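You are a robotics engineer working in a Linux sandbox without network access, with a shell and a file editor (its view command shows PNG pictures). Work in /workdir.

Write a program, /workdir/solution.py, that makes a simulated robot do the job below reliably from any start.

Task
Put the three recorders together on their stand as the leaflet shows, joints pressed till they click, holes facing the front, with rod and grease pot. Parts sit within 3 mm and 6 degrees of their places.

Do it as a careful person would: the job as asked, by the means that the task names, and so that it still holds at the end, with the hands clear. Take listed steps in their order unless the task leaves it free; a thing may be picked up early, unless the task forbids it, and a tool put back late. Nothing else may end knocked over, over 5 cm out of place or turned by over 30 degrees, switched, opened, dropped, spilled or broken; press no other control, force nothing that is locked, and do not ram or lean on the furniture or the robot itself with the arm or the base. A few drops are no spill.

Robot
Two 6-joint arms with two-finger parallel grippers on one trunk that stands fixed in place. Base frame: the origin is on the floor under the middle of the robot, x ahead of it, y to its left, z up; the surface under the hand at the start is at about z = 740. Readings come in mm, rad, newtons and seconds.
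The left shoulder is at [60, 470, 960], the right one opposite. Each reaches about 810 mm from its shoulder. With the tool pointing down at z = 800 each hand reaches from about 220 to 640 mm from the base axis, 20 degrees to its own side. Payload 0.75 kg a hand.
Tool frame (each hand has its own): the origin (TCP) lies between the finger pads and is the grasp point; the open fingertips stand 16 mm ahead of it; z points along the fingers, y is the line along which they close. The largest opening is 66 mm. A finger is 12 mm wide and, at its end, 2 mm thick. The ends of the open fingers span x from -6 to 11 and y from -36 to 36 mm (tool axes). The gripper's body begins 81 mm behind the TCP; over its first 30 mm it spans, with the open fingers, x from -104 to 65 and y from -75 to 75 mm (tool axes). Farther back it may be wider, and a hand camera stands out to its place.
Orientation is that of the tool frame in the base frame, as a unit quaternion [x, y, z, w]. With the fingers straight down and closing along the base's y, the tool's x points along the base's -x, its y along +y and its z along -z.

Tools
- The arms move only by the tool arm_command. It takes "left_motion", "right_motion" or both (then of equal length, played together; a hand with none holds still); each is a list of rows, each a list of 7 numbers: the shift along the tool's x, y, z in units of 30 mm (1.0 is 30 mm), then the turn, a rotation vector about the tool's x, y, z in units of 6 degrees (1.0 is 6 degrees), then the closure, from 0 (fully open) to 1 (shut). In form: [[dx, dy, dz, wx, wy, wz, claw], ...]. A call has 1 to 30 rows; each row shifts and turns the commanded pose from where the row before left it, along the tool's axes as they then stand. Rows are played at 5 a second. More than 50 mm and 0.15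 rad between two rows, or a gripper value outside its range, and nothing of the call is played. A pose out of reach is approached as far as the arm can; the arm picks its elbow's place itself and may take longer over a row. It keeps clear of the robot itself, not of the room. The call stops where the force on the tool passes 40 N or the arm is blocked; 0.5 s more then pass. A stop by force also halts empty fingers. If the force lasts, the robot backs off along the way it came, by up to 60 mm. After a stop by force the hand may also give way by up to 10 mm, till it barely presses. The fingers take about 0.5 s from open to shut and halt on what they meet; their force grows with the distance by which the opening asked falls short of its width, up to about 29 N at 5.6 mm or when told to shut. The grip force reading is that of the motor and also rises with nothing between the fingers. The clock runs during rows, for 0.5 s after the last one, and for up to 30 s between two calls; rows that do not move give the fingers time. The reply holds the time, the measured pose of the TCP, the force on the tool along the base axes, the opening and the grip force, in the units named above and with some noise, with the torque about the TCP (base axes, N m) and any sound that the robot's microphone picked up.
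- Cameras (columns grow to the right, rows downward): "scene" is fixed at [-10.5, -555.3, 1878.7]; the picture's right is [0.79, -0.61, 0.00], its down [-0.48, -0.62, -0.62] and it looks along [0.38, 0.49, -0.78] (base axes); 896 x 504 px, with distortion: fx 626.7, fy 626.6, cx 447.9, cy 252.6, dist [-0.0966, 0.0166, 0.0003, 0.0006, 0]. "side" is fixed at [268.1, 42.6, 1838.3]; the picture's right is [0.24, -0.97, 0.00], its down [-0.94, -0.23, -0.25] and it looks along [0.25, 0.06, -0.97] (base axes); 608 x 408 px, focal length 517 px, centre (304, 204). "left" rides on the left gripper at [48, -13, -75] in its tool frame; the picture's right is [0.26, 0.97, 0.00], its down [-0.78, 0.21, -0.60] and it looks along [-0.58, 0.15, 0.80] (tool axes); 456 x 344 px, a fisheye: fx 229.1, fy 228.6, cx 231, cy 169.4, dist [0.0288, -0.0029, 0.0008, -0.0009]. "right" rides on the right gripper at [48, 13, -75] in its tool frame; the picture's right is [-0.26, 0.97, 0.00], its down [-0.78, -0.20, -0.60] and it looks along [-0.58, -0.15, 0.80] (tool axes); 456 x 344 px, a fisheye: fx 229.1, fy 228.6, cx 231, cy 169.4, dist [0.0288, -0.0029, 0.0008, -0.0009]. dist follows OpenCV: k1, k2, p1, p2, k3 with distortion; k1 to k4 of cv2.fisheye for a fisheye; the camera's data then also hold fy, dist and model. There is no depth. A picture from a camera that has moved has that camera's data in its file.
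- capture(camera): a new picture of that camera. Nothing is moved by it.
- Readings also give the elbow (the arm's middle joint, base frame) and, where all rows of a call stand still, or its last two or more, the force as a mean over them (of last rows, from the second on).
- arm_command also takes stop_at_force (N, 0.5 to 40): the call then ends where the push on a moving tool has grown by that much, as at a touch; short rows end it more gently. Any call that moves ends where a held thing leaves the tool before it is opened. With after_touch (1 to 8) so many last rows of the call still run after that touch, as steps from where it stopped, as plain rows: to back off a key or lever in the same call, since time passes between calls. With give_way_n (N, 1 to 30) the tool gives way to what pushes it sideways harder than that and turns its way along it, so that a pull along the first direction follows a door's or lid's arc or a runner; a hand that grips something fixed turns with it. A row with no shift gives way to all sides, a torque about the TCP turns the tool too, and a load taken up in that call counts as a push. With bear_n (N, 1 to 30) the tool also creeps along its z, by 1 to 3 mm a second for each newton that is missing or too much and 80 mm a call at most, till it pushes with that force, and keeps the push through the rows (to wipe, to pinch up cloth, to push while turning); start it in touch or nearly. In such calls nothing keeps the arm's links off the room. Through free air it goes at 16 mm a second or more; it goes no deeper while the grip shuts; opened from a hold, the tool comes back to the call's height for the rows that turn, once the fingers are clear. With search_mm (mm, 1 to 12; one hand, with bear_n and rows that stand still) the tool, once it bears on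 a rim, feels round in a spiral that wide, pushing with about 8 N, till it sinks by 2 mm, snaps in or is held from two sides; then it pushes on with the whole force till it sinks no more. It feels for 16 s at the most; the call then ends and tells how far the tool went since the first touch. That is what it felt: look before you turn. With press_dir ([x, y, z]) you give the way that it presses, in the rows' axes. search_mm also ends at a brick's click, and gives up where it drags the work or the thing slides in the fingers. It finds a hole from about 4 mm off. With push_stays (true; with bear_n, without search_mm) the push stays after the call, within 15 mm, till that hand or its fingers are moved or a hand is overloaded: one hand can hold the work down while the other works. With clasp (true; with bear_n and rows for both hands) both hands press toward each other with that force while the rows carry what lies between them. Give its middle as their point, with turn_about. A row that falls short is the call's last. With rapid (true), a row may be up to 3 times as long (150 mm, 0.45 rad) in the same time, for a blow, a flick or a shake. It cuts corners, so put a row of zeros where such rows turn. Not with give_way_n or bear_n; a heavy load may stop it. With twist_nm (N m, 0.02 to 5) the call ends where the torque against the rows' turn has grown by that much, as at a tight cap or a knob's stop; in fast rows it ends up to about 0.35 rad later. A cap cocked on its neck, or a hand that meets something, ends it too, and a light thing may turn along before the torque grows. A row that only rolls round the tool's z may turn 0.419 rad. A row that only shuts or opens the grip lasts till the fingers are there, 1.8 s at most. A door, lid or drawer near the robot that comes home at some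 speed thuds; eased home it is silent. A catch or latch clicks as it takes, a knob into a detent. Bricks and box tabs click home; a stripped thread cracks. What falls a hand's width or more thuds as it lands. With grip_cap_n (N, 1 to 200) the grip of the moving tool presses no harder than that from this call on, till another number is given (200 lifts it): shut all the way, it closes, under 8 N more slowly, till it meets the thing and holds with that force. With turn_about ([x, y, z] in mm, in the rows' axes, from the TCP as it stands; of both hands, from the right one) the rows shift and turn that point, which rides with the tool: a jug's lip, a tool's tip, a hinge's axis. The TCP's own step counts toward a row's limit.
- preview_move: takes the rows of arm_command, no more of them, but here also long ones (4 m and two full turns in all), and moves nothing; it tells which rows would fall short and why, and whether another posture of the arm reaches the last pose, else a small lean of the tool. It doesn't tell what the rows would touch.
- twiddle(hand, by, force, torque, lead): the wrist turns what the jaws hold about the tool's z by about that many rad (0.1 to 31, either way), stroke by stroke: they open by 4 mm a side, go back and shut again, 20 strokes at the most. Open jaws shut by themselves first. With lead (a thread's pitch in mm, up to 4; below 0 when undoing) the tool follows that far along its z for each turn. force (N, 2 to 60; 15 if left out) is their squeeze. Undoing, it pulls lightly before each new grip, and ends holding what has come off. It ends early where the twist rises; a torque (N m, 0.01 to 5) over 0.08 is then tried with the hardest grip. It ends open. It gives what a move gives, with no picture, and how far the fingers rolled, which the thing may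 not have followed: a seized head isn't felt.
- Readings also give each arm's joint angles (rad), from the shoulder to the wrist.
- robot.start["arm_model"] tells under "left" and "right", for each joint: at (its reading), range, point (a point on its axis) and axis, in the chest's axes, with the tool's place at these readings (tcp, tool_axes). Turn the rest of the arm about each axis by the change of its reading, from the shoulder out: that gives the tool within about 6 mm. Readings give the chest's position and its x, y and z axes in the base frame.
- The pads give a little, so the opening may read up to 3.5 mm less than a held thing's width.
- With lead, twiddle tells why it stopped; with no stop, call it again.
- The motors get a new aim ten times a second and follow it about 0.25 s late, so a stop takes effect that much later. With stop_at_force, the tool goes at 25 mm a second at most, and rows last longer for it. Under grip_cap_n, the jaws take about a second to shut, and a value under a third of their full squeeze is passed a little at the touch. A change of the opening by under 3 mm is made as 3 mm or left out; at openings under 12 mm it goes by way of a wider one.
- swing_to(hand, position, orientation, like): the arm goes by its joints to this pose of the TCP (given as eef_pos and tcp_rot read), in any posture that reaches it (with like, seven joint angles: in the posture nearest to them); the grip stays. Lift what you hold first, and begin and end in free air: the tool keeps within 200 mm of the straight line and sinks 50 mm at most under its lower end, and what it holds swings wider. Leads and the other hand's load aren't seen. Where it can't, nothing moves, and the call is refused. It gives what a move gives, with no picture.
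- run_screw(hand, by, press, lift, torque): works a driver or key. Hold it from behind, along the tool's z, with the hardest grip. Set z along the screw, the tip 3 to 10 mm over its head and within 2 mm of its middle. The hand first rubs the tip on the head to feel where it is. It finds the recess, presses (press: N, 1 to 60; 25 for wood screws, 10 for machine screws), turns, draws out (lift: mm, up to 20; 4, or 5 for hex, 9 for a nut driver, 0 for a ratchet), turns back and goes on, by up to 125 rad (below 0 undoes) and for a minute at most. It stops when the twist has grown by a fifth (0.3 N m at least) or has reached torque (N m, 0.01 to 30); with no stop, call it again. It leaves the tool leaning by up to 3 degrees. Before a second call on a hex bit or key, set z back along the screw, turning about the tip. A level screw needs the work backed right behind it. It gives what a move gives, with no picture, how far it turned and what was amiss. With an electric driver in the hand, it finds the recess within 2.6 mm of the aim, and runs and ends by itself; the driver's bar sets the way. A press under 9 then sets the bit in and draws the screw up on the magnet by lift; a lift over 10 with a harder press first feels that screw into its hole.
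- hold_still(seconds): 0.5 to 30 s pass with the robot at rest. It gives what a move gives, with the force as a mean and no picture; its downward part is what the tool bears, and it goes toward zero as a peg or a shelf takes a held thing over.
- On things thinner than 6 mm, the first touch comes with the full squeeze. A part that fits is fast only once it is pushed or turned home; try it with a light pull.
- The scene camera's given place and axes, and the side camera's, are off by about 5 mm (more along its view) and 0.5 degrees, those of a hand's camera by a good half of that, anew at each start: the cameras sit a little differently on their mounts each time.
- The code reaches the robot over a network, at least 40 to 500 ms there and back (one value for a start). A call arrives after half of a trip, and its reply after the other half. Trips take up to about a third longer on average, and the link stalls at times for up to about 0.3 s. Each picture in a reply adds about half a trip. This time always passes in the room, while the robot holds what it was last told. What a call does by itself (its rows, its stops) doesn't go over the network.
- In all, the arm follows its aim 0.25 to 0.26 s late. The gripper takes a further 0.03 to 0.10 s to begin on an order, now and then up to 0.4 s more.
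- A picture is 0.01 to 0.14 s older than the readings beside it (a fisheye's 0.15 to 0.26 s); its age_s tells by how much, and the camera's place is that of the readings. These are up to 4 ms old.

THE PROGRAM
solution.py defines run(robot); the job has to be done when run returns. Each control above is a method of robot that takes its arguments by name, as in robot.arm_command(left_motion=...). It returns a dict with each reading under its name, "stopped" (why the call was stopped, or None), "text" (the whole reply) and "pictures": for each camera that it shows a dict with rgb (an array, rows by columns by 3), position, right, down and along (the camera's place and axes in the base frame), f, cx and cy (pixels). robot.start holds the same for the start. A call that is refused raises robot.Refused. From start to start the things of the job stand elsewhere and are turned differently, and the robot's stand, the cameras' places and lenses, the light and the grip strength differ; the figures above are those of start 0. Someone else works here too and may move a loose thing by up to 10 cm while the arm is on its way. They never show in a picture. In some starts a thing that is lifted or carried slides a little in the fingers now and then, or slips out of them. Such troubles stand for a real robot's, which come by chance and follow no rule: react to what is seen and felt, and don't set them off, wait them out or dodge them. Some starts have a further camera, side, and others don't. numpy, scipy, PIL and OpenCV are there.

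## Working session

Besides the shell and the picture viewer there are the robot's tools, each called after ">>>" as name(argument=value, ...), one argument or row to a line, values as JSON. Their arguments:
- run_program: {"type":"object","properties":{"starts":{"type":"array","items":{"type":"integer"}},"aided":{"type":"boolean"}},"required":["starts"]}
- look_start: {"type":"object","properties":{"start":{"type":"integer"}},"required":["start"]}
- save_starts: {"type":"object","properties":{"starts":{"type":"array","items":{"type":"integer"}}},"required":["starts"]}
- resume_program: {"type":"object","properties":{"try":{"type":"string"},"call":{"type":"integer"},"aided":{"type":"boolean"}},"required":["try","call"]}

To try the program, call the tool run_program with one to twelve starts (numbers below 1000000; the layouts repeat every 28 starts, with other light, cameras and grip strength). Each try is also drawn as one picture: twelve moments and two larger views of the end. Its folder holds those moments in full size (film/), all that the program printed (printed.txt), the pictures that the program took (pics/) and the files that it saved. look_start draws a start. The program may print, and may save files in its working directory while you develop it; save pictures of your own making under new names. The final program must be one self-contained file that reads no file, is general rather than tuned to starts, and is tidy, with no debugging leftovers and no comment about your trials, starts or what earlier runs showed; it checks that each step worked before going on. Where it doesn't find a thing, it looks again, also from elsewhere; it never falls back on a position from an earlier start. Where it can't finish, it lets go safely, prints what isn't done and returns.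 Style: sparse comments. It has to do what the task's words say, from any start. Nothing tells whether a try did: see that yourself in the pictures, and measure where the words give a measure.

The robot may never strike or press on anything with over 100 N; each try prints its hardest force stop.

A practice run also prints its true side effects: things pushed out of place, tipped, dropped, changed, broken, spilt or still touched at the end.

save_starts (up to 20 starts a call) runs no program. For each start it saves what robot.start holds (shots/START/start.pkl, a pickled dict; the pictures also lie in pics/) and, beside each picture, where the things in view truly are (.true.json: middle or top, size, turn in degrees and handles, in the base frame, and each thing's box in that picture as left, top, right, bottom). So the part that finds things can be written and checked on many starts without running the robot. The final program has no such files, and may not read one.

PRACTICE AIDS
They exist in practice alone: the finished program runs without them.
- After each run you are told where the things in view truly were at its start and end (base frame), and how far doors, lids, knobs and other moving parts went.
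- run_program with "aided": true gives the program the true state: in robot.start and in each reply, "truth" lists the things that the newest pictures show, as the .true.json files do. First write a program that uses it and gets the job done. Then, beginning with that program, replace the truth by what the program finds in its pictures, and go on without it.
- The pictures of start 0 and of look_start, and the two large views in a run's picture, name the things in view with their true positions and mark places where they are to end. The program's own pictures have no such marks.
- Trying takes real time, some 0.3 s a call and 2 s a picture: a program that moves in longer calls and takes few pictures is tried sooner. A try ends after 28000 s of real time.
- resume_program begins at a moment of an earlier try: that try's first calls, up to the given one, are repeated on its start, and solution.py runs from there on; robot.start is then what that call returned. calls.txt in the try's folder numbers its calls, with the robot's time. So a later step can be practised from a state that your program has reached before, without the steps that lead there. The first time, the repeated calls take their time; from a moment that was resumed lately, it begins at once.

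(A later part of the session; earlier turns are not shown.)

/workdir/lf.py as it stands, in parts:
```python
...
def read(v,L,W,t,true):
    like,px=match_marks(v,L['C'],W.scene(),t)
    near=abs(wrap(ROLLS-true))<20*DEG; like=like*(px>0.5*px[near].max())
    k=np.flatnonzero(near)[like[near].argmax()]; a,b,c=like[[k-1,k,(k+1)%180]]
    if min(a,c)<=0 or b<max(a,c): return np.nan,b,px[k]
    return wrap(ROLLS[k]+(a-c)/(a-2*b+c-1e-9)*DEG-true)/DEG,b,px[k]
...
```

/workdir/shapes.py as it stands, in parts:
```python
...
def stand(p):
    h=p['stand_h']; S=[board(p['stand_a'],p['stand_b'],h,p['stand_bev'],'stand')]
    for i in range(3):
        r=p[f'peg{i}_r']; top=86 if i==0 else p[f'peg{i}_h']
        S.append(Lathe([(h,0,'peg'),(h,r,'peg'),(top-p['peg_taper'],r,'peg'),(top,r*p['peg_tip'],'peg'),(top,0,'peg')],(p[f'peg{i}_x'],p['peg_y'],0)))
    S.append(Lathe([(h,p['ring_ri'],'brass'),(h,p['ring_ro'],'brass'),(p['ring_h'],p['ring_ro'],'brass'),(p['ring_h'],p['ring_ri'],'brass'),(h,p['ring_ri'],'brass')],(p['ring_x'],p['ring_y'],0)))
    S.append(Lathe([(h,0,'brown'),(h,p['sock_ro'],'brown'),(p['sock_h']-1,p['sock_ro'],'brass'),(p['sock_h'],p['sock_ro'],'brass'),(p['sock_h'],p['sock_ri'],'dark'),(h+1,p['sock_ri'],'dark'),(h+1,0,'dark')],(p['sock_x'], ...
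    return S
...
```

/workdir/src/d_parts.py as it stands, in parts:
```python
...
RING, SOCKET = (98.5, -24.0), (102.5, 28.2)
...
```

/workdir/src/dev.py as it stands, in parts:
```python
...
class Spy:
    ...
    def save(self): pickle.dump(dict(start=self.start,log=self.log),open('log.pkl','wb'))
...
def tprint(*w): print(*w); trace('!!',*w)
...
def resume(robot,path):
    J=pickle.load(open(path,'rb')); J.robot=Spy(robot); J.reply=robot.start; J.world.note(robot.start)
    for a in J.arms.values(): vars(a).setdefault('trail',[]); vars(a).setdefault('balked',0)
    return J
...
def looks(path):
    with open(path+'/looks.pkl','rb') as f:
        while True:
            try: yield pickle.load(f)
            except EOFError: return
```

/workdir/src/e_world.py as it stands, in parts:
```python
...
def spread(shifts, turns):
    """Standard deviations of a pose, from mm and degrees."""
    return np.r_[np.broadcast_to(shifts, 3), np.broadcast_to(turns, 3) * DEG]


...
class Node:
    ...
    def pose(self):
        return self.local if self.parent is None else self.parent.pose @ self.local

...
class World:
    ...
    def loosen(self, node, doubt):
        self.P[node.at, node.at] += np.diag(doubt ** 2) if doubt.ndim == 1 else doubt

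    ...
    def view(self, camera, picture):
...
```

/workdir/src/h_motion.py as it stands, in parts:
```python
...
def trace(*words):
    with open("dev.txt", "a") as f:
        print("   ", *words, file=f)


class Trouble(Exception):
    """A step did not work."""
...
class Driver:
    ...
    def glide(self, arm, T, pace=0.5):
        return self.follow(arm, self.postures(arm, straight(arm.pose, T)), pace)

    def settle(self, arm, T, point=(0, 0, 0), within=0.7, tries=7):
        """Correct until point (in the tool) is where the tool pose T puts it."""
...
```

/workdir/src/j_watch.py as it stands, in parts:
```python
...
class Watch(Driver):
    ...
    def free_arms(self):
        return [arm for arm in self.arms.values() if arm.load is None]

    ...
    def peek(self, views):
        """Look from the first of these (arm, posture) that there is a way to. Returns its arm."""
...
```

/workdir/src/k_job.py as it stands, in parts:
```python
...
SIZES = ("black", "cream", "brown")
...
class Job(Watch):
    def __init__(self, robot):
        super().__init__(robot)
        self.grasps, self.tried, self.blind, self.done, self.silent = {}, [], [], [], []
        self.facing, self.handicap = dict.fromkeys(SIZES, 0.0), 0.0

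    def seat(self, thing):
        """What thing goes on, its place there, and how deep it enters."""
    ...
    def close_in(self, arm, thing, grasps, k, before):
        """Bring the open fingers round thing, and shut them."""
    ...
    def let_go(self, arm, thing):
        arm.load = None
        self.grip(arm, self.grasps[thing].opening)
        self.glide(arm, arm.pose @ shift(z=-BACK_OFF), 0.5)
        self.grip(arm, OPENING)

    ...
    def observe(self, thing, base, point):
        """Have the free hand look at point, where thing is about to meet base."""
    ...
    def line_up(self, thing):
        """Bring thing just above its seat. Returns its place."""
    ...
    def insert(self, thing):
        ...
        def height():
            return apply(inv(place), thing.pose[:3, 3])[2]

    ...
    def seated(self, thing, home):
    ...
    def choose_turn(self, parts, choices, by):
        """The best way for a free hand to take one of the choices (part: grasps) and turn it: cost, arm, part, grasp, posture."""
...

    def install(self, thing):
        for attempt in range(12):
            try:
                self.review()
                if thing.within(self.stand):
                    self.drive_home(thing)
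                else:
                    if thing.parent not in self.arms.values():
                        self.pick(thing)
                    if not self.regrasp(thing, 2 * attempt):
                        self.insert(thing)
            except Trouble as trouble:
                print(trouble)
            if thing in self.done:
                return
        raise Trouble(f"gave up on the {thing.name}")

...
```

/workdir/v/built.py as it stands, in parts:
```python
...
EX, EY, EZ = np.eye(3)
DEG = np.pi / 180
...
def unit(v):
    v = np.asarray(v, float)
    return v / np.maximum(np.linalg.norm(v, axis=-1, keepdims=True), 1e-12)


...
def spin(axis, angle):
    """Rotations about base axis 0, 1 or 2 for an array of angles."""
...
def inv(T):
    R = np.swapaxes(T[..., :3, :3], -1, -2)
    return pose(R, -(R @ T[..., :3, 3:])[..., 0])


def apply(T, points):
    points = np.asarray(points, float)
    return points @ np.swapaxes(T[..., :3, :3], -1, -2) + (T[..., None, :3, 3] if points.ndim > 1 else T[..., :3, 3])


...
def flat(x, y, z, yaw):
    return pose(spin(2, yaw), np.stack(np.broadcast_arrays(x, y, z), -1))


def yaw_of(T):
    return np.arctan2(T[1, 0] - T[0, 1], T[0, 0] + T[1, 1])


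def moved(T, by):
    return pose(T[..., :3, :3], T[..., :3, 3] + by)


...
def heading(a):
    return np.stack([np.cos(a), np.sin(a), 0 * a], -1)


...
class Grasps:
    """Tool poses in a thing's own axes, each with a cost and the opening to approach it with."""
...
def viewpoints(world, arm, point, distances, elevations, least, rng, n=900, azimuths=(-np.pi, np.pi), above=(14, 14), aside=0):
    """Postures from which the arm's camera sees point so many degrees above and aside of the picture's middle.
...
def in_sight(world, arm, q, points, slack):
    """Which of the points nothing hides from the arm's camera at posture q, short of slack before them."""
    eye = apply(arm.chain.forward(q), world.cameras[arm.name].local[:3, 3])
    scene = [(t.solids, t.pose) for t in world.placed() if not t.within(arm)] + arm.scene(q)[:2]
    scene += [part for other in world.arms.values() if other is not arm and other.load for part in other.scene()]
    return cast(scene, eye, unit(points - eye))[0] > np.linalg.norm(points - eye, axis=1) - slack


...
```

```bash
cd /workdir; ls runs | tr '\n' ' '; echo; ls runs/*/cp_* | awk -F/ '{print $2}' | uniq -c; ls runs/033_start60; head -5 runs/036_start94/calls.txt; wc -l runs/036*/calls.txt; cat dl.sh; ls old; grep -n "trace\|checkpoint\|focus" src/[a-k]_*.py
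```

```text
003_start13 004_start0 005_start0 006_start1 006_start2 006_start9 007_start22 008_start22 009_start22 010_start22 011_start22 012_start22 013_start22 014_start1 014_start9 015_start1 015_start2 015_start21 015_start7 016_start0 016_start1 017_start1 017_start13 018_start13 019_start3 019_start4 020_start12 020_start17 020_start4 020_start5 021_start12 021_start21 021_start4 022_start21 022_start8 023_start30 024_start30 024_start34 024_start45 025_start63 025_start66 025_start70 025_start75 026_start67 026_start71 026_start74 027_start65 027_start72 027_start76 027_start78 028_start79 028_start80 028_start81 028_start82 029_start57 029_start60 029_start69 029_start83 030_start60 031_start60 032_start49 032_start60 033_start60 034_start101 034_start105 034_start88 034_start96 035_start103 035_start111 035_start85 035_start86 035_start97 035_start98 036_start84 036_start87 036_start89 036_start90 036_start91 036_start92 036_start94 
      4 008_start22
      4 009_start22
      3 010_start22
      1 014_start1
      1 014_start9
     12 016_start0
      1 016_start1
     12 017_start1
      9 017_start13
      1 018_start13
     12 019_start3
      4 019_start4
      9 020_start12
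      9 020_start17
      9 020_start4
     12 020_start5
     12 021_start12
     12 021_start21
     12 021_start4
     12 022_start21
     12 022_start8
     12 024_start30
     12 024_start34
     12 024_start45
     12 025_start63
     12 025_start66
     12 025_start70
     12 025_start75
     12 030_start60
     12 032_start49
     12 032_start60
      7 033_start60
calls.txt
cp_black_head.pkl
cp_black_middle.pkl
cp_brown_head.pkl
cp_brown_middle.pkl
cp_cream_head.pkl
cp_cream_middle.pkl
cp_rod.pkl
dev.txt
film
film.png
log.pkl
looks.pkl
ov_0305_left.jpg
ov_0307_left.jpg
ov_0309_left.jpg
ov_0313_left.jpg
ov_0316_left.jpg
ov_0321_left.jpg
ov_0323_left.jpg
ov_0328_right.jpg
ov_0330_right.jpg
ov_0338_left.jpg
ov_0339_right.jpg
ov_0342_right.jpg
ov_0347_left.jpg
ov_0349_left.jpg
ov_0357_right.jpg
ov_0358_left.jpg
ov_0363_left.jpg
ov_0368_left.jpg
ov_0369_right.jpg
ov_0371_right.jpg
ov_0373_right.jpg
ov_0375_right.jpg
ov_0380_left.jpg
ov_0384_right.jpg
ov_0387_right.jpg
ov_0389_right.jpg
ov_0391_right.jpg
ov_0404_left.jpg
ov_0408_left.jpg
ov_0411_left.jpg
ov_0413_left.jpg
ov_0415_left.jpg
ov_0420_right.jpg
ov_0423_right.jpg
ov_0431_right.jpg
ov_0434_right.jpg
ov_0439_left.jpg
ov_0441_left.jpg
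ov_0450_right.jpg
ov_0451_left.jpg
ov_0453_left.jpg
ov_0456_right.jpg
ov_0461_right.jpg
ov_0476_left.jpg
ov_0480_left.jpg
ov_0484_right.jpg
ov_0491_left.jpg
ov_0494_left.jpg
ov_0500_left.jpg
ov_0503_left.jpg
ov_0506_right.jpg
ov_0509_right.jpg
ov_0516_left.jpg
ov_0517_right.jpg
ov_0522_right.jpg
ov_0527_right.jpg
ov_0528_left.jpg
ov_0533_right.jpg
ov_0536_left.jpg
ov_0541_left.jpg
ov_0562_right.jpg
ov_0564_right.jpg
ov_0569_right.jpg
ov_0571_right.jpg
ov_0577_right.jpg
ov_0579_right.jpg
ov_0584_left.jpg
ov_0587_left.jpg
ov_0596_right.jpg
ov_0597_left.jpg
ov_0600_left.jpg
ov_0603_right.jpg
ov_0606_right.jpg
ov_0610_right.jpg
ov_0615_right.jpg
ov_0626_left.jpg
ov_0630_left.jpg
ov_0634_left.jpg
ov_0638_left.jpg
ov_0641_left.jpg
ov_0647_left.jpg
ov_0651_left.jpg
ov_0656_right.jpg
ov_0659_right.jpg
ov_0668_left.jpg
ov_0669_right.jpg
ov_0676_right.jpg
ov_0681_left.jpg
ov_0683_left.jpg
ov_0692_right.jpg
ov_0693_left.jpg
ov_0696_left.jpg
ov_0701_left.jpg
ov_0702_right.jpg
ov_0704_right.jpg
ov_0710_left.jpg
ov_0713_right.jpg
ov_0730_left.jpg
ov_0735_left.jpg
ov_0739_left.jpg
ov_0741_left.jpg
ov_0748_left.jpg
ov_0750_left.jpg
ov_0755_right.jpg
ov_0757_right.jpg
ov_0765_left.jpg
ov_0766_right.jpg
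ov_0770_right.jpg
ov_0773_left.jpg
ov_0775_left.jpg
ov_0785_right.jpg
ov_0786_left.jpg
ov_0790_left.jpg
ov_0792_right.jpg
ov_0794_right.jpg
ov_0797_right.jpg
ov_0815_left.jpg
ov_0817_right.jpg
ov_0822_left.jpg
ov_0824_left.jpg
ov_0832_left.jpg
ov_0839_left.jpg
ov_0842_right.jpg
ov_0845_right.jpg
ov_0853_left.jpg
ov_0854_right.jpg
ov_0862_right.jpg
ov_0867_left.jpg
ov_0869_left.jpg
ov_0876_right.jpg
ov_0877_left.jpg
ov_0880_left.jpg
ov_0883_right.jpg
ov_0886_right.jpg
ov_0903_left.jpg
ov_0911_left.jpg
ov_0913_left.jpg
ov_0915_left.jpg
ov_0920_left.jpg
ov_0922_left.jpg
ov_0931_left.jpg
ov_0937_left.jpg
ov_0939_left.jpg
ov_0941_left.jpg
ov_0944_left.jpg
ov_0948_left.jpg
ov_0950_left.jpg
ov_0957_right.jpg
ov_0959_right.jpg
ov_0961_right.jpg
ov_0966_left.jpg
ov_0968_left.jpg
ov_0971_left.jpg
ov_0974_left.jpg
ov_0980_right.jpg
ov_0986_left.jpg
ov_0992_right.jpg
pics
printed.txt
solution.py
1 4.6 s arm_command
2 7.6 s arm_command
3 8.1 s capture
4 15.2 s capture
5 21.1 s arm_command
   714 runs/036_start84/calls.txt
   824 runs/036_start87/calls.txt
   686 runs/036_start89/calls.txt
   730 runs/036_start90/calls.txt
   823 runs/036_start91/calls.txt
   779 runs/036_start92/calls.txt
   725 runs/036_start94/calls.txt
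  5281 total
#!/bin/bash
# dl.sh RUN [pattern to drop]
grep -v '^ *#[0-9]* [a-z]* *$' /workdir/runs/$1*/dev.txt | sed 's/np.float[0-9]*//g; s/^ *//' | cut -c1-175 | grep -v "^END\|^hint" | grep -v "${2:-zzzz}"
armfit.py
ba.py
dump.py
final1
final2
j_job_draft.py
mont.py
off.py
shapes.py
solution.py
src0
src1
src2
src3
src4
src5
t.py
src/h_motion.py:11:def trace(*words):
src/h_motion.py:58:            trace("heard", self.reply["heard"])
src/h_motion.py:60:            trace("SHORT", [l for l in self.reply["text"].split("\n") if "out of reach" in l])
src/h_motion.py:62:            trace("STOPPED", self.reply["stopped"])
src/h_motion.py:114:            trace("END", "swing" if swing else "rows", arm.name, "%.1f" % np.linalg.norm((arm.nominal.forward(postures[-1]) - arm.read)[:3, 3]), *np.round((arm.q - postures[-1]) / DEG, 2), *np.round(arm.nominal.weight(arm.q) - arm.nominal.weight(before), 2))
src/h_motion.py:186:            trace("STRETCHED", arm.name, np.round(arm.q, 2))
src/h_motion.py:202:            trace("travel", arm.name, stopped)
src/j_watch.py:90:            trace("hint", view.camera, thing.name, [(round(f[0], 2), f[1][:2, 3]) for f in found])
src/j_watch.py:100:            trace("locate", view.camera, thing.name, "%.2f" % score, T[:2, 3], "%.0f" % (yaw_of(T) / DEG), count, "%.2f" % share, "was %.2f %.0f" % (rating, least))
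src/j_watch.py:121:            trace("FLIP", borne)
src/j_watch.py:159:        trace("recheck", thing.name, round(rating, 2))
src/j_watch.py:180:            trace("MISS", thing.name, thing.misses)
src/j_watch.py:194:        if thing.name == getattr(self, "focus", None):
src/j_watch.py:195:            trace("marks", thing.name, "px %.0f/%.0f at %.0f like %.2f odds %.2f" % (pixels[k], pixels.max(), ROLLS[k] / DEG, b, odds[around].sum() / odds.sum()))
src/j_watch.py:232:        trace("face", thing.name, "held" if thing.parent in self.arms.values() else "stand" if thing.within(self.stand) else "table", *[("%.2f" % v[0], v[1].name) for v in views[:1]])
src/j_watch.py:234:        self.focus = thing.name
src/j_watch.py:236:        self.focus = None
src/j_watch.py:256:                    trace("show", thing.name, "%.2f" % gain[k], np.round([side[k] / DEG, rise[k] / DEG]))
src/j_watch.py:261:                    self.focus = thing.name
src/j_watch.py:263:                    self.focus = None
src/j_watch.py:323:                trace("LOST", thing.name)
src/k_job.py:84:        trace("ways", *[f"{w[1].name[0]} {w[0]:.1f}" for w in ways])
src/k_job.py:121:        trace("took", thing.name, arm.name, "h %.0f tilt %.0f gap %.1f of %.1f" % (grasps.height[k], grasps.tilt[k], arm.gap, width))
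src/k_job.py:183:            trace("relay", thing.name, "direct %.1f over %.1f" % (direct, cost))
src/k_job.py:190:        trace("regrasp", thing.name, "direct %.1f over %.1f" % (direct, cost))
src/k_job.py:276:        left = np.trace(np.linalg.inv(np.linalg.inv(prior) + across[:, :, None] * across[:, None]), axis1=1, axis2=2)
src/k_job.py:277:        score = 6 * np.sqrt(left / np.trace(prior)) + 0.3 * cost + distance / 150 + 0.3 * np.abs(q - arm.q).max(1)
src/k_job.py:318:            trace("doubt", doubt, "roll %.1f" % (self.roll_doubt(thing) / DEG))
src/k_job.py:340:            trace("creep %.1f %.1f %.1f" % (x, y, z - depth), self.reply[arm.name + "_force"])
src/k_job.py:348:        trace("entered %.1f of %.1f" % (height(), depth), apply(inv(place), thing.pose[:3, 3])[:2], self.reply[arm.name + "_force"])
src/k_job.py:361:            trace("lowered %.1f" % height(), self.reply[arm.name + "_force"])
src/k_job.py:386:        trace("pressed", k, self.heard, hardest, "%.1f" % above)
src/k_job.py:438:        trace("swivel", part and part.name, "by %.1f cost %.1f" % (by / DEG, cost))
src/k_job.py:449:            trace("turned %.1f" % (turned / DEG))
src/k_job.py:475:                trace("askew", colour, off / DEG, self.facing[colour] / DEG, [round(self.roll_doubt(p) / DEG, 1) for p in parts])
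src/k_job.py:520:                self.checkpoint(name)
```

```bash
cd /workdir; cat > rodlean.py <<'E'
import sys,glob; sys.path.insert(0,'src')
from dev import *
for d in sys.argv[1:]:
    try: L=list(looks(d))
    except Exception as e: print(d,e); continue
    out=[];last=None;stand=None
    for l in L:
        T=l['truth']
        if 'stand' in T: stand=T['stand']
        if 'rod' in T and stand and T['rod']['tilt']<30:
            r=T['rod']; p=spin(2,-stand['yaw']*DEG)@(np.array(r['centre'])-stand['centre'])
            if np.hypot(*(p[:2]-SOCKET))>12: continue
            e=''
            if 'rod' in l['poses']:
                R=inv(l['poses']['stand'])@l['poses']['rod']; e='est foot %s mid %s'%(np.round(R[:2,3]-SOCKET,1),np.round(apply(R,EZ*112)[:2]-SOCKET,1))
            s=(tuple(r['centre']),r['tilt'],'rod' in l['held'])
            if s!=last: out.append('  #%d %s held=%d off %s z %d tilt %s yaw %s %s'%(l['n'],l['camera'],s[2],np.round(p[:2]-SOCKET,1),r['centre'][2],r['tilt'],r.get('yaw'),e))
            last=s
    print(d); print('\n'.join(out[-8:]))
E
python3 rodlean.py runs/032_start49 runs/032_start60 runs/025_start* runs/024_start* runs/022_start* 2>&1 | cut -c1-170
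```

```text
runs/032_start49
  #564 left held=1 off [1.8 0.5] z 928 tilt 1 yaw 56.0 est foot [-2.2  2.2] mid [0.2 1.7]
  #567 right held=1 off [ 0.3 -2.1] z 921 tilt 2 yaw 56.0 est foot [ 3.7 -5. ] mid [ 1.2 -2. ]
  #570 right held=1 off [-1.8  0.3] z 924 tilt 1 yaw 56.0 est foot [-0.1  0.3] mid [-0.3  0.2]
  #574 right held=1 off [-0.9 -0.2] z 927 tilt 1 yaw 56.0 est foot [ 1.  -0.8] mid [ 0.3 -0.4]
  #578 right held=1 off [-0.9 -0.2] z 921 tilt 1 yaw 56.0 est foot [0.1 0.7] mid [ 0.2 -0. ]
  #593 left held=0 off [-1.1  3.3] z 876 tilt 2 yaw 56.0 est foot [-0.   0.7] mid [0.3 2.3]
runs/032_start60
  #652 left held=1 off [ 1.  -1.5] z 930 tilt 0 yaw 130.0 est foot [-2.8  0.9] mid [-1.   0.2]
  #656 right held=1 off [ 1.  -1.5] z 925 tilt 1 yaw 130.0 est foot [ 3.3 -1.4] mid [ 1.7 -0.9]
  #659 right held=1 off [-0.9 -1. ] z 926 tilt 0 yaw 130.0 est foot [-0.  -0.6] mid [-0.3 -0.2]
  #665 right held=1 off [-0.7 -0. ] z 927 tilt 0 yaw 130.0 est foot [-0.2 -0.3] mid [-0.4  0.2]
  #688 left held=0 off [-2.4  1.5] z 876 tilt 2 yaw 131.0 est foot [-0.8  0.5] mid [-1.9  1.7]
runs/025_start63
  #509 right held=1 off [2.4 0.1] z 928 tilt 1 yaw -22.0 est foot [-7.5  2.2] mid [-2.5  0.1]
  #515 left held=1 off [5.3 1.3] z 926 tilt 3 yaw -22.0 est foot [11.2  1.1] mid [5.1 0.8]
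  #519 left held=1 off [-0.7  1.8] z 924 tilt 1 yaw -22.0 est foot [-1.4  0.9] mid [-0.6  0.7]
  #523 left held=1 off [-1.7  1.7] z 925 tilt 1 yaw -22.0 est foot [-2.4  1.1] mid [-0.9  0.9]
  #526 left held=1 off [-0.6 -0.2] z 923 tilt 1 yaw -22.0 est foot [ 0.7 -1. ] mid [-0.4 -0.9]
  #536 right held=0 off [-2.5 -1.4] z 876 tilt 2 yaw -21.0 est foot [-0.3 -0.4] mid [-1.  -2.1]
runs/025_start66
  #480 right held=1 off [ 4.3 -1.7] z 929 tilt 1 yaw -41.0 est foot [14.7 -7.8] mid [ 7.6 -4. ]
  #486 left held=1 off [-4.6  4. ] z 926 tilt 3 yaw -41.0 est foot [-8.9  6.4] mid [-4.8  3.2]
  #489 left held=1 off [2.3 1.8] z 924 tilt 0 yaw -42.0 est foot [1.5 0.9] mid [1.3 0.7]
  #493 left held=1 off [2.6 0.9] z 925 tilt 0 yaw -42.0 est foot [ 2.1 -0.1] mid [ 1.7 -0.1]
  #502 right held=0 off [2.6 0.9] z 876 tilt 2 yaw -41.0 est foot [ 0.8 -0.7] mid [ 3.2 -0.2]
runs/025_start70
  #521 left held=1 off [-0.1  1.6] z 930 tilt 1 yaw -22.0 est foot [-0.1  4.5] mid [-1.4  3.3]
  #526 right held=1 off [ 1.7 -2.3] z 926 tilt 1 yaw -22.0 est foot [ 1.2 -1.2] mid [ 2.1 -1.8]
  #528 right held=1 off [ 2.6 -2.6] z 926 tilt 1 yaw -22.0 est foot [ 1.8 -0.7] mid [ 2.9 -1.8]
  #531 right held=1 off [ 2.3 -3.5] z 926 tilt 1 yaw -22.0 est foot [ 1.8 -2.8] mid [ 3.  -3.2]
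  #544 left held=0 off [-2.8 -2.8] z 876 tilt 2 yaw -21.0 est foot [-0.8 -0.6] mid [-3.  -2.3]
runs/025_start75
  #475 right held=1 off [1.1 0.5] z 928 tilt 0 yaw -44.0 est foot [7.5 3.9] mid [4.1 2.8]
  #478 left held=1 off [-3.2 -2.7] z 926 tilt 2 yaw -44.0 est foot [-5.3 -1.7] mid [-2.7 -1.4]
  #481 left held=1 off [-0.4 -2. ] z 925 tilt 0 yaw -44.0 est foot [-0.4  0.6] mid [-0.2  0.1]
  #485 left held=1 off [ 0.1 -1.2] z 927 tilt 1 yaw -44.0 est foot [-0.4 -0.2] mid [-0.1 -0.2]
  #498 right held=0 off [-2.2 -1. ] z 877 tilt 1 yaw -44.0 est foot [-0.3 -0.1] mid [-1.3 -0.2]
  #538 left held=0 off [-2.7 -1.9] z 877 tilt 1 yaw -44.0 est foot [-0.7 -0.2] mid [-2.2 -0.1]
runs/024_start30
  #503 right held=1 off [0.5 2.6] z 928 tilt 1 yaw -42.0 est foot [6.2 0.2] mid [4.8 1.6]
  #508 left held=1 off [-5.2  0.6] z 925 tilt 2 yaw -42.0 est foot [-8.4  3.6] mid [-4.6  1.5]
  #512 left held=1 off [ 1.6 -1.4] z 924 tilt 0 yaw -42.0 est foot [2.2 0. ] mid [ 1.7 -0.1]
  #526 right held=0 off [-0.6 -3.7] z 876 tilt 2 yaw -46.0 est foot [ 0.2 -0.3] mid [-0.3 -3. ]
runs/024_start34
  #507 right held=1 off [1.2 2.5] z 928 tilt 0 yaw -52.0 est foot [ 5.2 -3.8] mid [ 3.6 -1.1]
  #511 left held=1 off [-3.1  4.9] z 925 tilt 2 yaw -51.0 est foot [-5.9  6.5] mid [-3.2  3.5]
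  #514 left held=1 off [1.4 1.5] z 925 tilt 1 yaw -51.0 est foot [1.2 1.3] mid [1.2 0.7]
  #520 left held=1 off [2.4 1.7] z 927 tilt 1 yaw -51.0 est foot [1.5 1.9] mid [1.7 0.7]
  #534 right held=0 off [-1.  -2.8] z 876 tilt 2 yaw -52.0 est foot [ 0.5 -0.9] mid [ 0.1 -3.6]
runs/024_start45
  #476 left held=1 off [ 1.3 -0.4] z 929 tilt 0 yaw 22.0 est foot [-1.5  3.3] mid [-0.2  1.4]
  #479 right held=1 off [ 2.2 -0.9] z 924 tilt 1 yaw 22.0 est foot [ 3.7 -2.6] mid [ 2.5 -1.1]
  #485 right held=1 off [-0.5 -1.6] z 931 tilt 1 yaw 22.0 est foot [ 0.1 -2.2] mid [-0.4 -1.5]
  #501 left held=0 off [0.5 0.1] z 877 tilt 0 yaw 22.0 est foot [0.2 0. ] mid [0.9 0.1]
  #587 right held=0 off [-0.  -0.7] z 876 tilt 0 yaw 22.0 est foot [0.2 0.2] mid [0.5 0.3]
runs/022_start21
  #547 left held=1 off [-1.6  3.1] z 929 tilt 1 yaw 29.0 est foot [-2.9  3.7] mid [-2.6  3.2]
  #553 right held=1 off [ 1.1 -2.1] z 926 tilt 1 yaw 28.0 est foot [ 3.5 -4. ] mid [ 1.9 -2.9]
  #557 right held=1 off [-2.1  2.2] z 924 tilt 0 yaw 28.0 est foot [-0.9  1.5] mid [-1.  1.]
  #559 right held=1 off [-2.1  2.2] z 925 tilt 0 yaw 28.0 est foot [-0.9  1.5] mid [-1.   1.1]
  #575 left held=0 off [2.3 1.8] z 876 tilt 2 yaw 28.0 est foot [ 0.7 -0.3] mid [3.1 0.5]
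runs/022_start8
  #552 right held=1 off [-1.8  1.5] z 929 tilt 1 yaw -34.0 est foot [3.  7.5] mid [0.4 5.5]
  #557 left held=1 off [-1.  -4.5] z 925 tilt 2 yaw -34.0 est foot [-3.  -8.4] mid [-1.4 -4.9]
  #560 left held=1 off [0.7 0.2] z 922 tilt 1 yaw -34.0 est foot [-0.3 -0.1] mid [ 0.3 -0.2]
  #573 right held=0 off [2.3 1.8] z 876 tilt 2 yaw -34.0 est foot [0.6 0.8] mid [2.8 1.8]
```

```bash
cd /workdir; cat runs/032_start49/solution.py | head -20; grep -n "checkpoint" runs/032_start49/dev.txt runs/032_start60/dev.txt runs/025_start*/dev.txt | grep "brown middle\|rod" | cut -c1-120; sed -n '/checkpoint brown middle/,/checkpoint rod/p' runs/032_start49/dev.txt | grep -v "^ *END" | cut -c1-170
```

```text
import sys; sys.path.insert(0,'/workdir/src')
from dev import *
def run(robot):
    full(robot)
runs/032_start49/dev.txt:479:    == checkpoint brown middle call 524 clock 1030.8 cpu 121 [stand [-8.  -0.6 -0.1] tilt 0
runs/032_start49/dev.txt:533:    == checkpoint rod call 593 clock 1152.7 cpu 130 [stand [-7.8 -0.6 -0.1] tilt 0.1/0 yaw 
runs/032_start49/dev.txt:770:    == checkpoint brown head call 890 clock 1741.1 cpu 185 [stand [-7.6 -0.7 -0.1] tilt 0.1
runs/032_start60/dev.txt:591:    == checkpoint brown middle call 614 clock 1174.8 cpu 132 [stand [-8.6 -4.9 -0.1] tilt 0
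runs/032_start60/dev.txt:644:    == checkpoint rod call 688 clock 1287.5 cpu 140 [stand [-8.5 -5.  -0.2] tilt 0.1/0 yaw 
runs/032_start60/dev.txt:1013:    == checkpoint brown head call 1137 clock 2104.2 cpu 226 [stand [-8.2 -4.9 -0.2] tilt 0
runs/025_start63/dev.txt:462:    == checkpoint brown middle call 489 clock 884.6 cpu 107 [stand [ 4.7 -6.3  0.1] tilt 0.
runs/025_start63/dev.txt:497:    == checkpoint rod call 536 clock 957.7 cpu 113 [stand [ 5.  -5.1  0.1] tilt 0.0/0 yaw -
runs/025_start63/dev.txt:604:    == checkpoint brown head call 665 clock 1162.5 cpu 142 [stand [ 5.3 -5.8  0.1] tilt 0.0
runs/025_start66/dev.txt:454:    == checkpoint brown middle call 460 clock 945.7 cpu 103 [stand [-9.4 -9.   0.1] tilt 0.
runs/025_start66/dev.txt:492:    == checkpoint rod call 502 clock 1018.7 cpu 111 [stand [-8.9 -9.2  0.1] tilt 0.0/0 yaw 
runs/025_start66/dev.txt:618:    == checkpoint brown head call 656 clock 1320.1 cpu 150 [stand [-9.3 -9.   0.1] tilt 0.0
runs/025_start70/dev.txt:434:    == checkpoint brown middle call 480 clock 805.7 cpu 92 [stand [ 1.  -7.5  0.1] tilt 0.1
runs/025_start70/dev.txt:477:    == checkpoint rod call 544 clock 908.9 cpu 100 [stand [ 0.7 -8.   0.1] tilt 0.1/0 yaw 1
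runs/025_start70/dev.txt:667:    == checkpoint brown head call 793 clock 1349.1 cpu 140 [stand [ 0.7 -8.3  0.2] tilt 0.1
runs/025_start75/dev.txt:403:    == checkpoint brown middle call 456 clock 878.3 cpu 97 [stand [-0.9  6.5  0. ] tilt 0.0
runs/025_start75/dev.txt:434:    == checkpoint rod call 498 clock 940.3 cpu 102 [stand [-0.9  6.2  0. ] tilt 0.1/0 yaw -
runs/025_start75/dev.txt:537:    == checkpoint brown head call 627 clock 1163.1 cpu 124 [stand [-0.9  5.6  0. ] tilt 0.1
    == checkpoint brown middle call 524 clock 1030.8 cpu 121 [stand [-8.  -0.6 -0.1] tilt 0.1/0 yaw 30.0/30.0] [brown foot [ 0.2 -0.2  0.5] tilt 0.2/0 yaw 29.4/30.0] [bro
    ways l inf l inf r inf r 41.4 l inf r 7.3
    #529 right 
    #532 right 
    took rod right h 153 tilt -15 gap 2.2 of 5.2
    #537 right rod:57/0.7 [rod [ 1.6 -0.4 -0.9] tilt 90.3/90 yaw -97.0/-97.0]
    regrasp rod direct inf over 1.4
    #541 right  [rod [ 0.5  5.8 -2.1] tilt 19.4/27 yaw 1.5/-7.0]
    #544 left rod:66/0.8 [rod [ 0.4  2.1 -0.8] tilt 25.2/27 yaw 1.6/-7.0]
    !! the rod is not where it was
    regrasp rod direct inf over 1.7
    #549 right rod:13/0.8 [rod [ 1.8  2.3 -1.6] tilt 68.1/69 yaw 11.0/-3.0]
    #552 left rod:9/0.7 [rod [ 2.7  1.8 -1.9] tilt 67.9/69 yaw 10.9/-3.0]
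    #554 left rod:10/0.5 [rod [ 2.9  1.8 -1.4] tilt 67.7/69 yaw 11.0/-3.0]
    took rod left h 209 tilt 0 gap 9.7 of 13.2
    #561 right rod:136/0.9 [rod [ 3.6  0.3 -0.8] tilt 67.8/69 yaw 10.5/-3.0]
    #562 left rod:5/1.0 [rod [ 3.5  0.1 -1.1] tilt 67.8/69 yaw 10.4/-3.0]
    #564 left rod:71/0.8 [rod [-1.6  0.2  0.8] tilt 1.4/1 yaw 65.1/56.0]
    doubt [0.9  5.58] roll 5.4
    #567 right rod:60/1.0 [rod [1.  0.5 0.2] tilt 1.9/2 yaw 65.1/56.0]
    doubt [0.47 0.87] roll 5.4
    #570 right rod:74/1.0 [rod [1.6 0.6 0.5] tilt 0.1/1 yaw 64.8/56.0]
    doubt [0.35 0.85] roll 5.4
    #574 right rod:81/0.8 [rod [1.5 0.4 0.3] tilt 0.3/1 yaw 64.9/56.0]
    doubt [0.3  0.82] roll 5.4
    #578 right rod:31/0.8 [rod [1.2 0.7 0.5] tilt 0.5/1 yaw 65.0/56.0]
    doubt [0.33 0.47] roll 5.4
    creep 0.9 0.1 10.8 [2.7, -1.8, -3.1]
    creep -2.3 0.3 8.9 [0.5, -0.4, 2.3]
    creep 2.1 0.7 5.8 [1.0, -0.3, 0.6]
    creep 0.7 -1.0 2.9 [0.3, 0.2, 1.5]
    creep -0.9 0.6 1.4 [-1.0, 0.7, 0.0]
    creep -1.0 1.8 3.6 [-0.6, 0.4, -2.9]
    creep -0.6 -2.5 6.8 [0.0, -0.2, 0.0]
    creep 0.4 0.0 3.0 [-1.1, -0.5, 0.7]
    entered 31.1 of 38.0 [0.31 1.49] [0.8, 0.5, 1.0]
    lowered 0.9 [0.9, -0.4, 0.5]
    #593 left 
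    == checkpoint rod call 593 clock 1152.7 cpu 130 [stand [-7.8 -0.6 -0.1] tilt 0.1/0 yaw 30.0/30.0] [rod [ 2.  -0.1  0.3] tilt 0.8/2 yaw 65.0/56.0]
```

```bash
cd /workdir; python3 build.py /tmp/chk.py; md5sum /tmp/chk.py solution.py old/final2/solution.py; ls old/final2; sed -n 262,285p src/k_job.py; sed -n 500,575p src/k_job.py; sed -n 1,16p src/h_motion.py
```

```text
/tmp/chk.py 2495 lines, widest 152
a710629e8308e8dac07a5121c862e980  /tmp/chk.py
a710629e8308e8dac07a5121c862e980  solution.py
a710629e8308e8dac07a5121c862e980  old/final2/solution.py
solution.py
src
        self.world.put(thing, None, pose(place[:3, :3], (*thing.pose[:2, 3], place[2, 3])), doubt)
        self.let_go(arm, thing)
        self.look(arm.name)

    def observe(self, thing, base, point):
        """Have the free hand look at point, where thing is about to meet base."""
        arm = self.other(thing.parent)
        prior = self.world.doubt(thing, base, pose(p=point))[:2, :2]
        cost, q, C = viewpoints(self.world, arm, point, (110, 330), (5, 45), 22, self.rng, 2000, above=(0, 22))
        if not len(q):
            return
        sight = point - C[:, :3, 3]
        distance = np.linalg.norm(sight, axis=1)
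        across = unit(np.cross(sight, EZ))[:, :2] / (0.15 + distance / 500)[:, None]
        left = np.trace(np.linalg.inv(np.linalg.inv(prior) + across[:, :, None] * across[:, None]), axis1=1, axis2=2)
        score = 6 * np.sqrt(left / np.trace(prior)) + 0.3 * cost + distance / 150 + 0.3 * np.abs(q - arm.q).max(1)
        points = point + np.array([(x, y, z) for x, y in ((6, 0), (-6, 0), (0, 6), (0, -6)) for z in (-30, -12, 10, 25, 50)])
        order = np.argsort(score)[:40]
        score = [score[k] - 5 * in_sight(self.world, arm, q[k], points, thing.radius + 12).mean() for k in order]
        self.peek([(arm, q[k]) for k in order[np.argsort(score)]])

    def line_up(self, thing):
        """Bring thing just above its seat. Returns its place."""
        arm, expected = thing.parent, self.stand.pose
                        self.pick(thing)
                    if not self.regrasp(thing, 2 * attempt):
                        self.insert(thing)
            except Trouble as trouble:
                print(trouble)
            if thing in self.done:
                return
        raise Trouble(f"gave up on the {thing.name}")

    def assemble(self):
        for name in ORDER:
            thing = self.things[name]
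            if thing not in self.done:
                if thing.kind in JOINED:
                    self.trim(thing.colour)
                self.install(thing)
                if thing.kind == "middle":
                    self.trim(thing.colour, doubt=0)
                elif thing.colour in SIZES and (thing.belief is not None or abs(self.askew([thing])[0]) > ROUGHLY):
                    self.trim(thing.colour)
                self.checkpoint(name)
        for _ in range(3):
            if not any([self.trim(colour) for colour in SIZES]):
                break

    def withdraw(self):
        """Put down what the hands still hold, and take them clear."""
        for arm in self.arms.values():
            try:
                if arm.load is not None:
                    self.put_back(arm.load)
            except Exception as trouble:
                print(trouble)
        for arm in list(self.arms.values()) * 2:
            try:
                self.park(arm)
            except Exception as trouble:
                print(trouble)

    def report(self):
        left = [name for name in ORDER if self.things[name] not in self.done]
        crooked = [t.name for t in self.done if t.colour in SIZES and (t.belief is not None or abs(self.askew([t])[0]) > 6 * DEG)]
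        silent = [t.name for t in self.done if self.silent.count(t) > 1]
        if silent:
            print("Pressed firmly, but no click heard:", ", ".join(silent))
        if left:
            print("Not in place:", ", ".join(left))
        if crooked:
            print("Holes not facing the front:", ", ".join(crooked))
        if not (left or crooked or silent):
            print("All three recorders, the rod and the pot are in place.")


def run(robot):
    job = Job(robot)
    try:
        job.survey()
        job.assemble()
    except Exception as error:
        print("Stopped:", error)
    job.withdraw()
    job.report()
from g_room import *

# ---------------------------------------------------------------- moving the arms

OPENING = 66.0
SAG = np.array([0, 0.12, 0.12, 0.5, 0.5, 0.5]) * DEG
FRICTION = np.array([0.12, 0.2, 0.1, 0.1, 0.1, 0.1]) * DEG
GIVE = np.array([0.3, 0.2, 0.22, 0.7, 0.7, 0.7]) * DEG


def trace(*words):
    with open("dev.txt", "a") as f:
        print("   ", *words, file=f)


class Trouble(Exception):
```

```bash
cd /workdir; sed -n 1100,1240p solution.py
```

```text
REACHES = np.array([600, 600, 500, 200, 220, 120.0])


def finger_balls(gap):
    return np.concatenate([(FINGER_BALLS + (0, gap / 2, 0, 0)) * (1, side, 1, 1) for side in (1, -1)])


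def hand_balls(gap):
    return np.r_[finger_balls(gap), PALM_BALLS]


def load_balls(thing, held):
    """Balls that fill a turned thing which sits at held in the tool."""
    r = thing.radius
    z = np.linspace(0.6 * r, thing.length - 0.6 * r, int(thing.length / 12) + 1)
    return np.c_[apply(held, np.outer(z, EZ)), np.full(len(z), r)]


def clearance(T, balls, scene, floor=True):
    """Least distance (up to FAR) from the balls, placed at each pose of T, to the scene and the table."""
    points, radii = apply(T, balls[:, :3]), balls[:, 3]
    least = np.minimum(points[..., 2] - radii - TABLE_Z if floor else FAR, np.full(points.shape[:-1], FAR))
    for solids, S in scene:
        local = apply(inv(S), points)
        corners = np.concatenate([s.corners for s in solids])
        outside = np.maximum(corners.min(0) - local, local - corners.max(0)).max(-1)
        near = np.nonzero(outside - radii < least)
        if len(near[0]):
            least[near] = np.minimum(least[near], np.min([s.distance(local[near]) for s in solids], 0) - radii[near[-1]])
    return least.min(-1)


class Room:
    """What one arm has to keep clear of."""

    def __init__(self, world, arm, gap=None, skip=(), alone=False, held=None):
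        self.chain = arm.chain
        other, = [a for a in world.arms.values() if a is not arm]
        self.scene = [(t.solids, t.pose) for t in world.placed()
                      if t not in skip and not t.within(arm) and not (alone and t.within(other))]
        self.scene += [(PLATFORM, np.eye(4))] + [(TURRET, a.chain.base) for a in (arm, other)]
        if not alone:
            self.scene += other.scene()
        if not all(t.known for t in world.things.values()):
            self.scene.append((UNSEEN, np.eye(4)))
        self.balls = hand_balls(arm.gap if gap is None else gap)
        if held is None and arm.load is not None and arm.load not in skip:
            held = (arm.load, arm.load.local)
        if held:
            self.balls = np.r_[self.balls, load_balls(*held)]

    def clear(self, q):
        """Clearance for each posture; -FAR where the arm can't take it."""
        found = np.full(q.shape[:-1], -FAR)
        ok = (self.chain.slack(q) > 0.04) & (q[..., 2] > ELBOW_BEND) & (q[..., 2] < 2.85)
        if ok.any():
            _, fore, wrist, tool = self.chain.links(q[ok])
            own = clearance(inv(wrist) @ tool, PALM_BALLS[:-3], [([tube(24, -300, -45)], np.eye(4))], floor=False)
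            least = np.minimum(clearance(tool, self.balls, self.scene), clearance(fore, FOREARM_BALLS, self.scene))
            found[ok] = np.where(own > 0, least, -FAR)
        return found

    def passable(self, a, b, ends, margin):
        """Whether the straight way between two postures is clear. Near the ends (posture, clearance) less will do."""
        q = np.linspace(a, b, int(np.abs(b - a) @ REACHES / 22) + 2)[1:]
        if min(abs(a[4]), abs(b[4])) < min(WRIST_BEND, *(abs(end[4]) for end, _ in ends)):
            return False
        if a[4] * b[4] < 0 and abs(b[4] - a[4]) < 0.4 * np.abs(b - a).max():
            return False
        need = np.min([np.minimum(margin, has - 2 + 0.004 * margin * (np.abs(q - end) @ REACHES)) for end, has in ends], 0)
        return all((self.clear(q[k]) >= need[k]).all() for k in (slice(-1, None, -5), slice(None)))

    def ways_out(self, q, ends, margin, trail=()):
        """A tree of postures that take the hand from q back along its trail, and up, back or sideways."""
        tree, T = [(q, None)], self.chain.forward(q)
        node = tree[0]
        for k, step in enumerate(trail):
            if not self.passable(node[0], step, ends, 5):
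                break
            node = (step, node)
            tree += [node] * (k % 3 == 2)
        for way in (EZ, -T[:3, 2], unit(EZ - T[:3, 2]), T[:3, 0], -T[:3, 0]):
            node = tree[0]
            for far in (25, 55, 95, 150):
                step = self.chain.nearest(moved(T, way * far), node[0])
                if not (np.abs(step - node[0]).max() < 0.6 and self.passable(node[0], step, ends, margin)):
                    break
                node = (step, node)
            if node is not tree[0]:
                tree.append(node)
        return tree

    def route(self, start, goal, rng, trail=(), margin=22.0):
        """Postures that lead from start to goal (two trees grown till they meet, then short cuts), or None."""
        ends = [(q, has if has > -FAR else 5) for q, has in zip((start, goal), self.clear(np.array([start, goal])))]
        if self.passable(start, goal, ends, margin):
            return [start, goal]
        trees = [self.ways_out(start, ends, margin, () if margin > 12 else trail), self.ways_out(goal, ends, margin)]
        tries = [node[0] for tree in trees for node in tree[1:]]
        low, high = self.chain.limits.T
        for k in range(300):
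            a, b = (tree[rng.integers(len(tree))][0] for tree in trees)
            centre = a + (b - a) * rng.beta(0.7, 0.7) - rng.random() * np.array((0, 0.4, 0.25, 0, 0, 0))
            q = np.clip(centre + rng.normal(size=6) * (0.3, 0.3, 0.3, 0.6, 0.6, 0.6) * rng.uniform(0.2, 0.9 + k / 200), low + 0.1, high - 0.1)
            q = tries.pop() if tries else q
            if self.clear(q[None])[0] < margin:
                continue
            links = []
            for tree in trees:
                near = sorted(tree, key=lambda node: np.abs(node[0] - q) @ REACHES)[:3]
                links.append(next((node for node in near if self.passable(node[0], q, ends, margin)), None))
                if links[-1] is not None:
                    tree.append((q, links[-1]))
            if all(link is not None for link in links):
                halves = [[], []]
                for half, node in zip(halves, (trees[0][-1], trees[1][-1][1])):
                    while node is not None:
                        half.append(node[0])
                        node = node[1]
                return self.shorten(halves[0][::-1] + halves[1], ends, margin)
        return self.route(start, goal, rng, trail, 12.0) if margin > 12 else None

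    def shorten(self, path, ends, margin):
        k = 1
        while k < len(path) - 1:
            if self.passable(path[k - 1], path[k + 1], ends, margin):
                del path[k]
                continue
            for share in (0.5, 0.3):
                q = path[k] + share * ((path[k - 1] + path[k + 1]) / 2 - path[k])
                if all(self.passable(q, path[k + side], ends, margin) for side in (-1, 1)):
                    path[k] = q
            k += 1
        return path


# ---------------------------------------------------------------- moving the arms

OPENING = 66.0
SAG = np.array([0, 0.12, 0.12, 0.5, 0.5, 0.5]) * DEG
FRICTION = np.array([0.12, 0.2, 0.1, 0.1, 0.1, 0.1]) * DEG
```

```bash
cd /workdir; python3 - <<'E'
p='src/k_job.py'; s=open(p).read()
a=s.index('    def observe(self, thing, base, point):'); b=s.index('    def line_up(self, thing):')
s=s[:a]+'''    def observe(self, thing, base, point):
        """Have a free hand look at point from the side that tells most about how thing stands to base."""
        prior, views = self.world.doubt(thing, base, pose(p=point))[:2, :2], []
        points = point + np.array([(x, y, z) for x, y in ((6, 0), (-6, 0), (0, 6), (0, -6)) for z in (-30, -12, 10, 25, 50)])
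        for arm in self.free_arms():
            cost, q, C = viewpoints(self.world, arm, point, (110, 330), (5, 45), 22, self.rng, 2000, above=(0, 22))
            if not len(q):
                continue
            sight = point - C[:, :3, 3]
            distance = np.linalg.norm(sight, axis=1)
            across = unit(np.cross(sight, EZ))[:, :2] / (0.15 + distance / 500)[:, None]
            left = np.trace(np.linalg.inv(np.linalg.inv(prior) + across[:, :, None] * across[:, None]), axis1=1, axis2=2)
            score = 6 * np.sqrt(left / np.trace(prior)) + 0.3 * cost + distance / 150 + 0.3 * np.abs(q - arm.q).max(1)
            views += [(score[k] - 5 * in_sight(self.world, arm, q[k], points, thing.radius + 12).mean(), arm, q[k]) for k in np.argsort(score)[:40]]
        self.peek([(arm, q) for _, arm, q in sorted(views, key=lambda view: view[0])])

'''+s[b:]
s=s.replace('''    def install(self, thing):''','''    def lean(self, rod):
        """How far the rod's middle stands from the axis of its socket, and the doubt in that."""
        self.world.loosen(rod, spread((0.7, 0.7, 0), (1.5, 1.5, 0)))
        for _ in range(5):
            self.observe(rod, self.stand, rod.middle)
            doubt = np.sqrt(np.linalg.eigvalsh(self.world.doubt(rod, self.stand, pose(p=rod.middle))[:2, :2])[1])
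            trace("lean", apply(inv(self.seat(rod)[1]), rod.middle)[:2], "foot", apply(inv(self.seat(rod)[1]), rod.pose[:3, 3])[:2], "doubt %.2f" % doubt)
            if doubt < 0.4:
                break
        return np.hypot(*apply(inv(self.seat(rod)[1]), rod.middle)[:2]), doubt

    def plumb(self, rod):
        """The rod has play in its socket: stand it upright on its flat end."""
        for attempt in range(7):
            try:
                off, doubt = self.lean(rod)
                self.leaning = off > 3
                if off + doubt < 2.3 or doubt > 1 or attempt == 6:
                    return
                grasps = Grasps(rod, [(s * rod.length, cost) for s, cost in ((0.93, 0), (0.82, 0.3), (0.68, 3))])
                _, arm, _, k, before = self.choose_turn([rod], {rod: grasps}, 0)
                if arm is None:
                    raise Trouble("no hand can right the rod")
                self.close_in(arm, rod, grasps, k, before)
                try:
                    held = inv(arm.pose) @ rod.pose
                    held[1, 3] -= apply(held, EZ * grasps.height[k])[1]
                    upright = self.stand.pose @ flat(*SOCKET, rod.local[2, 3], yaw_of(rod.local))
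                    self.glide(arm, upright @ inv(held), 0.1)
                    miss = self.settle(arm, upright @ inv(held), within=0.4)
                    trace("plumbed %.2f" % miss)
                finally:
                    self.seated(rod, True)
                    self.let_go(arm, rod)
            except Trouble as trouble:
                print(trouble)

    def install(self, thing):''')
s=s.replace("self.facing, self.handicap = dict.fromkeys(SIZES, 0.0), 0.0","self.facing, self.handicap, self.leaning = dict.fromkeys(SIZES, 0.0), 0.0, False")
open(p,'w').write(s)
E
cat >> src/dev.py <<'E'
def rodtruth(J):
    T=J.robot.truth; r=T['rod']; s=T['stand']
    return 'TRUE off %s tilt %s z %s'%(np.round((spin(2,-s['yaw']*DEG)@(np.array(r['centre'])-s['centre']))[:2]-SOCKET,1),r['tilt'],r['centre'][2])
def topple(J):
    rod=J.things['rod']; grasps=Grasps(rod,[(0.93*rod.length,0),(0.82*rod.length,0.3)])
    _,arm,_,k,before=J.choose_turn([rod],{rod:grasps},0)
    J.close_in(arm,rod,grasps,k,before)
    T=moved(arm.pose,heading(J.rng.uniform(0,6.3))*5.5); J.glide(arm,T,0.1); J.settle(arm,T,tries=2)
    J.seated(rod,True); J.let_go(arm,rod)
def rodtest(robot,path,n=4):
    J=resume(robot,path); rod=J.things['rod']; lean=J.lean
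    def f(r):
        off,doubt=lean(r); tprint('  lean %.1f +- %.2f'%(off,doubt),np.round(apply(inv(J.seat(r)[1]),r.middle)[:2],1),rodtruth(J),'call',J.base+J.robot.n); return off,doubt
    J.lean=f
    try:
        for k in range(n):
            if k:
                try: topple(J)
                except Trouble as e: tprint('topple',e)
            tprint('round',k); J.plumb(rod)
    except Exception: traceback.print_exc(file=sys.stdout)
    finally: J.robot.save()
E
cat > solution.py <<'E'
import sys; sys.path.insert(0,'/workdir/src')
from dev import *
def run(robot):
    rodtest(robot,'/workdir/runs/032_start49/cp_rod.pkl',5)
E
python3 -c "import solution"
```

```text
(no output)
```

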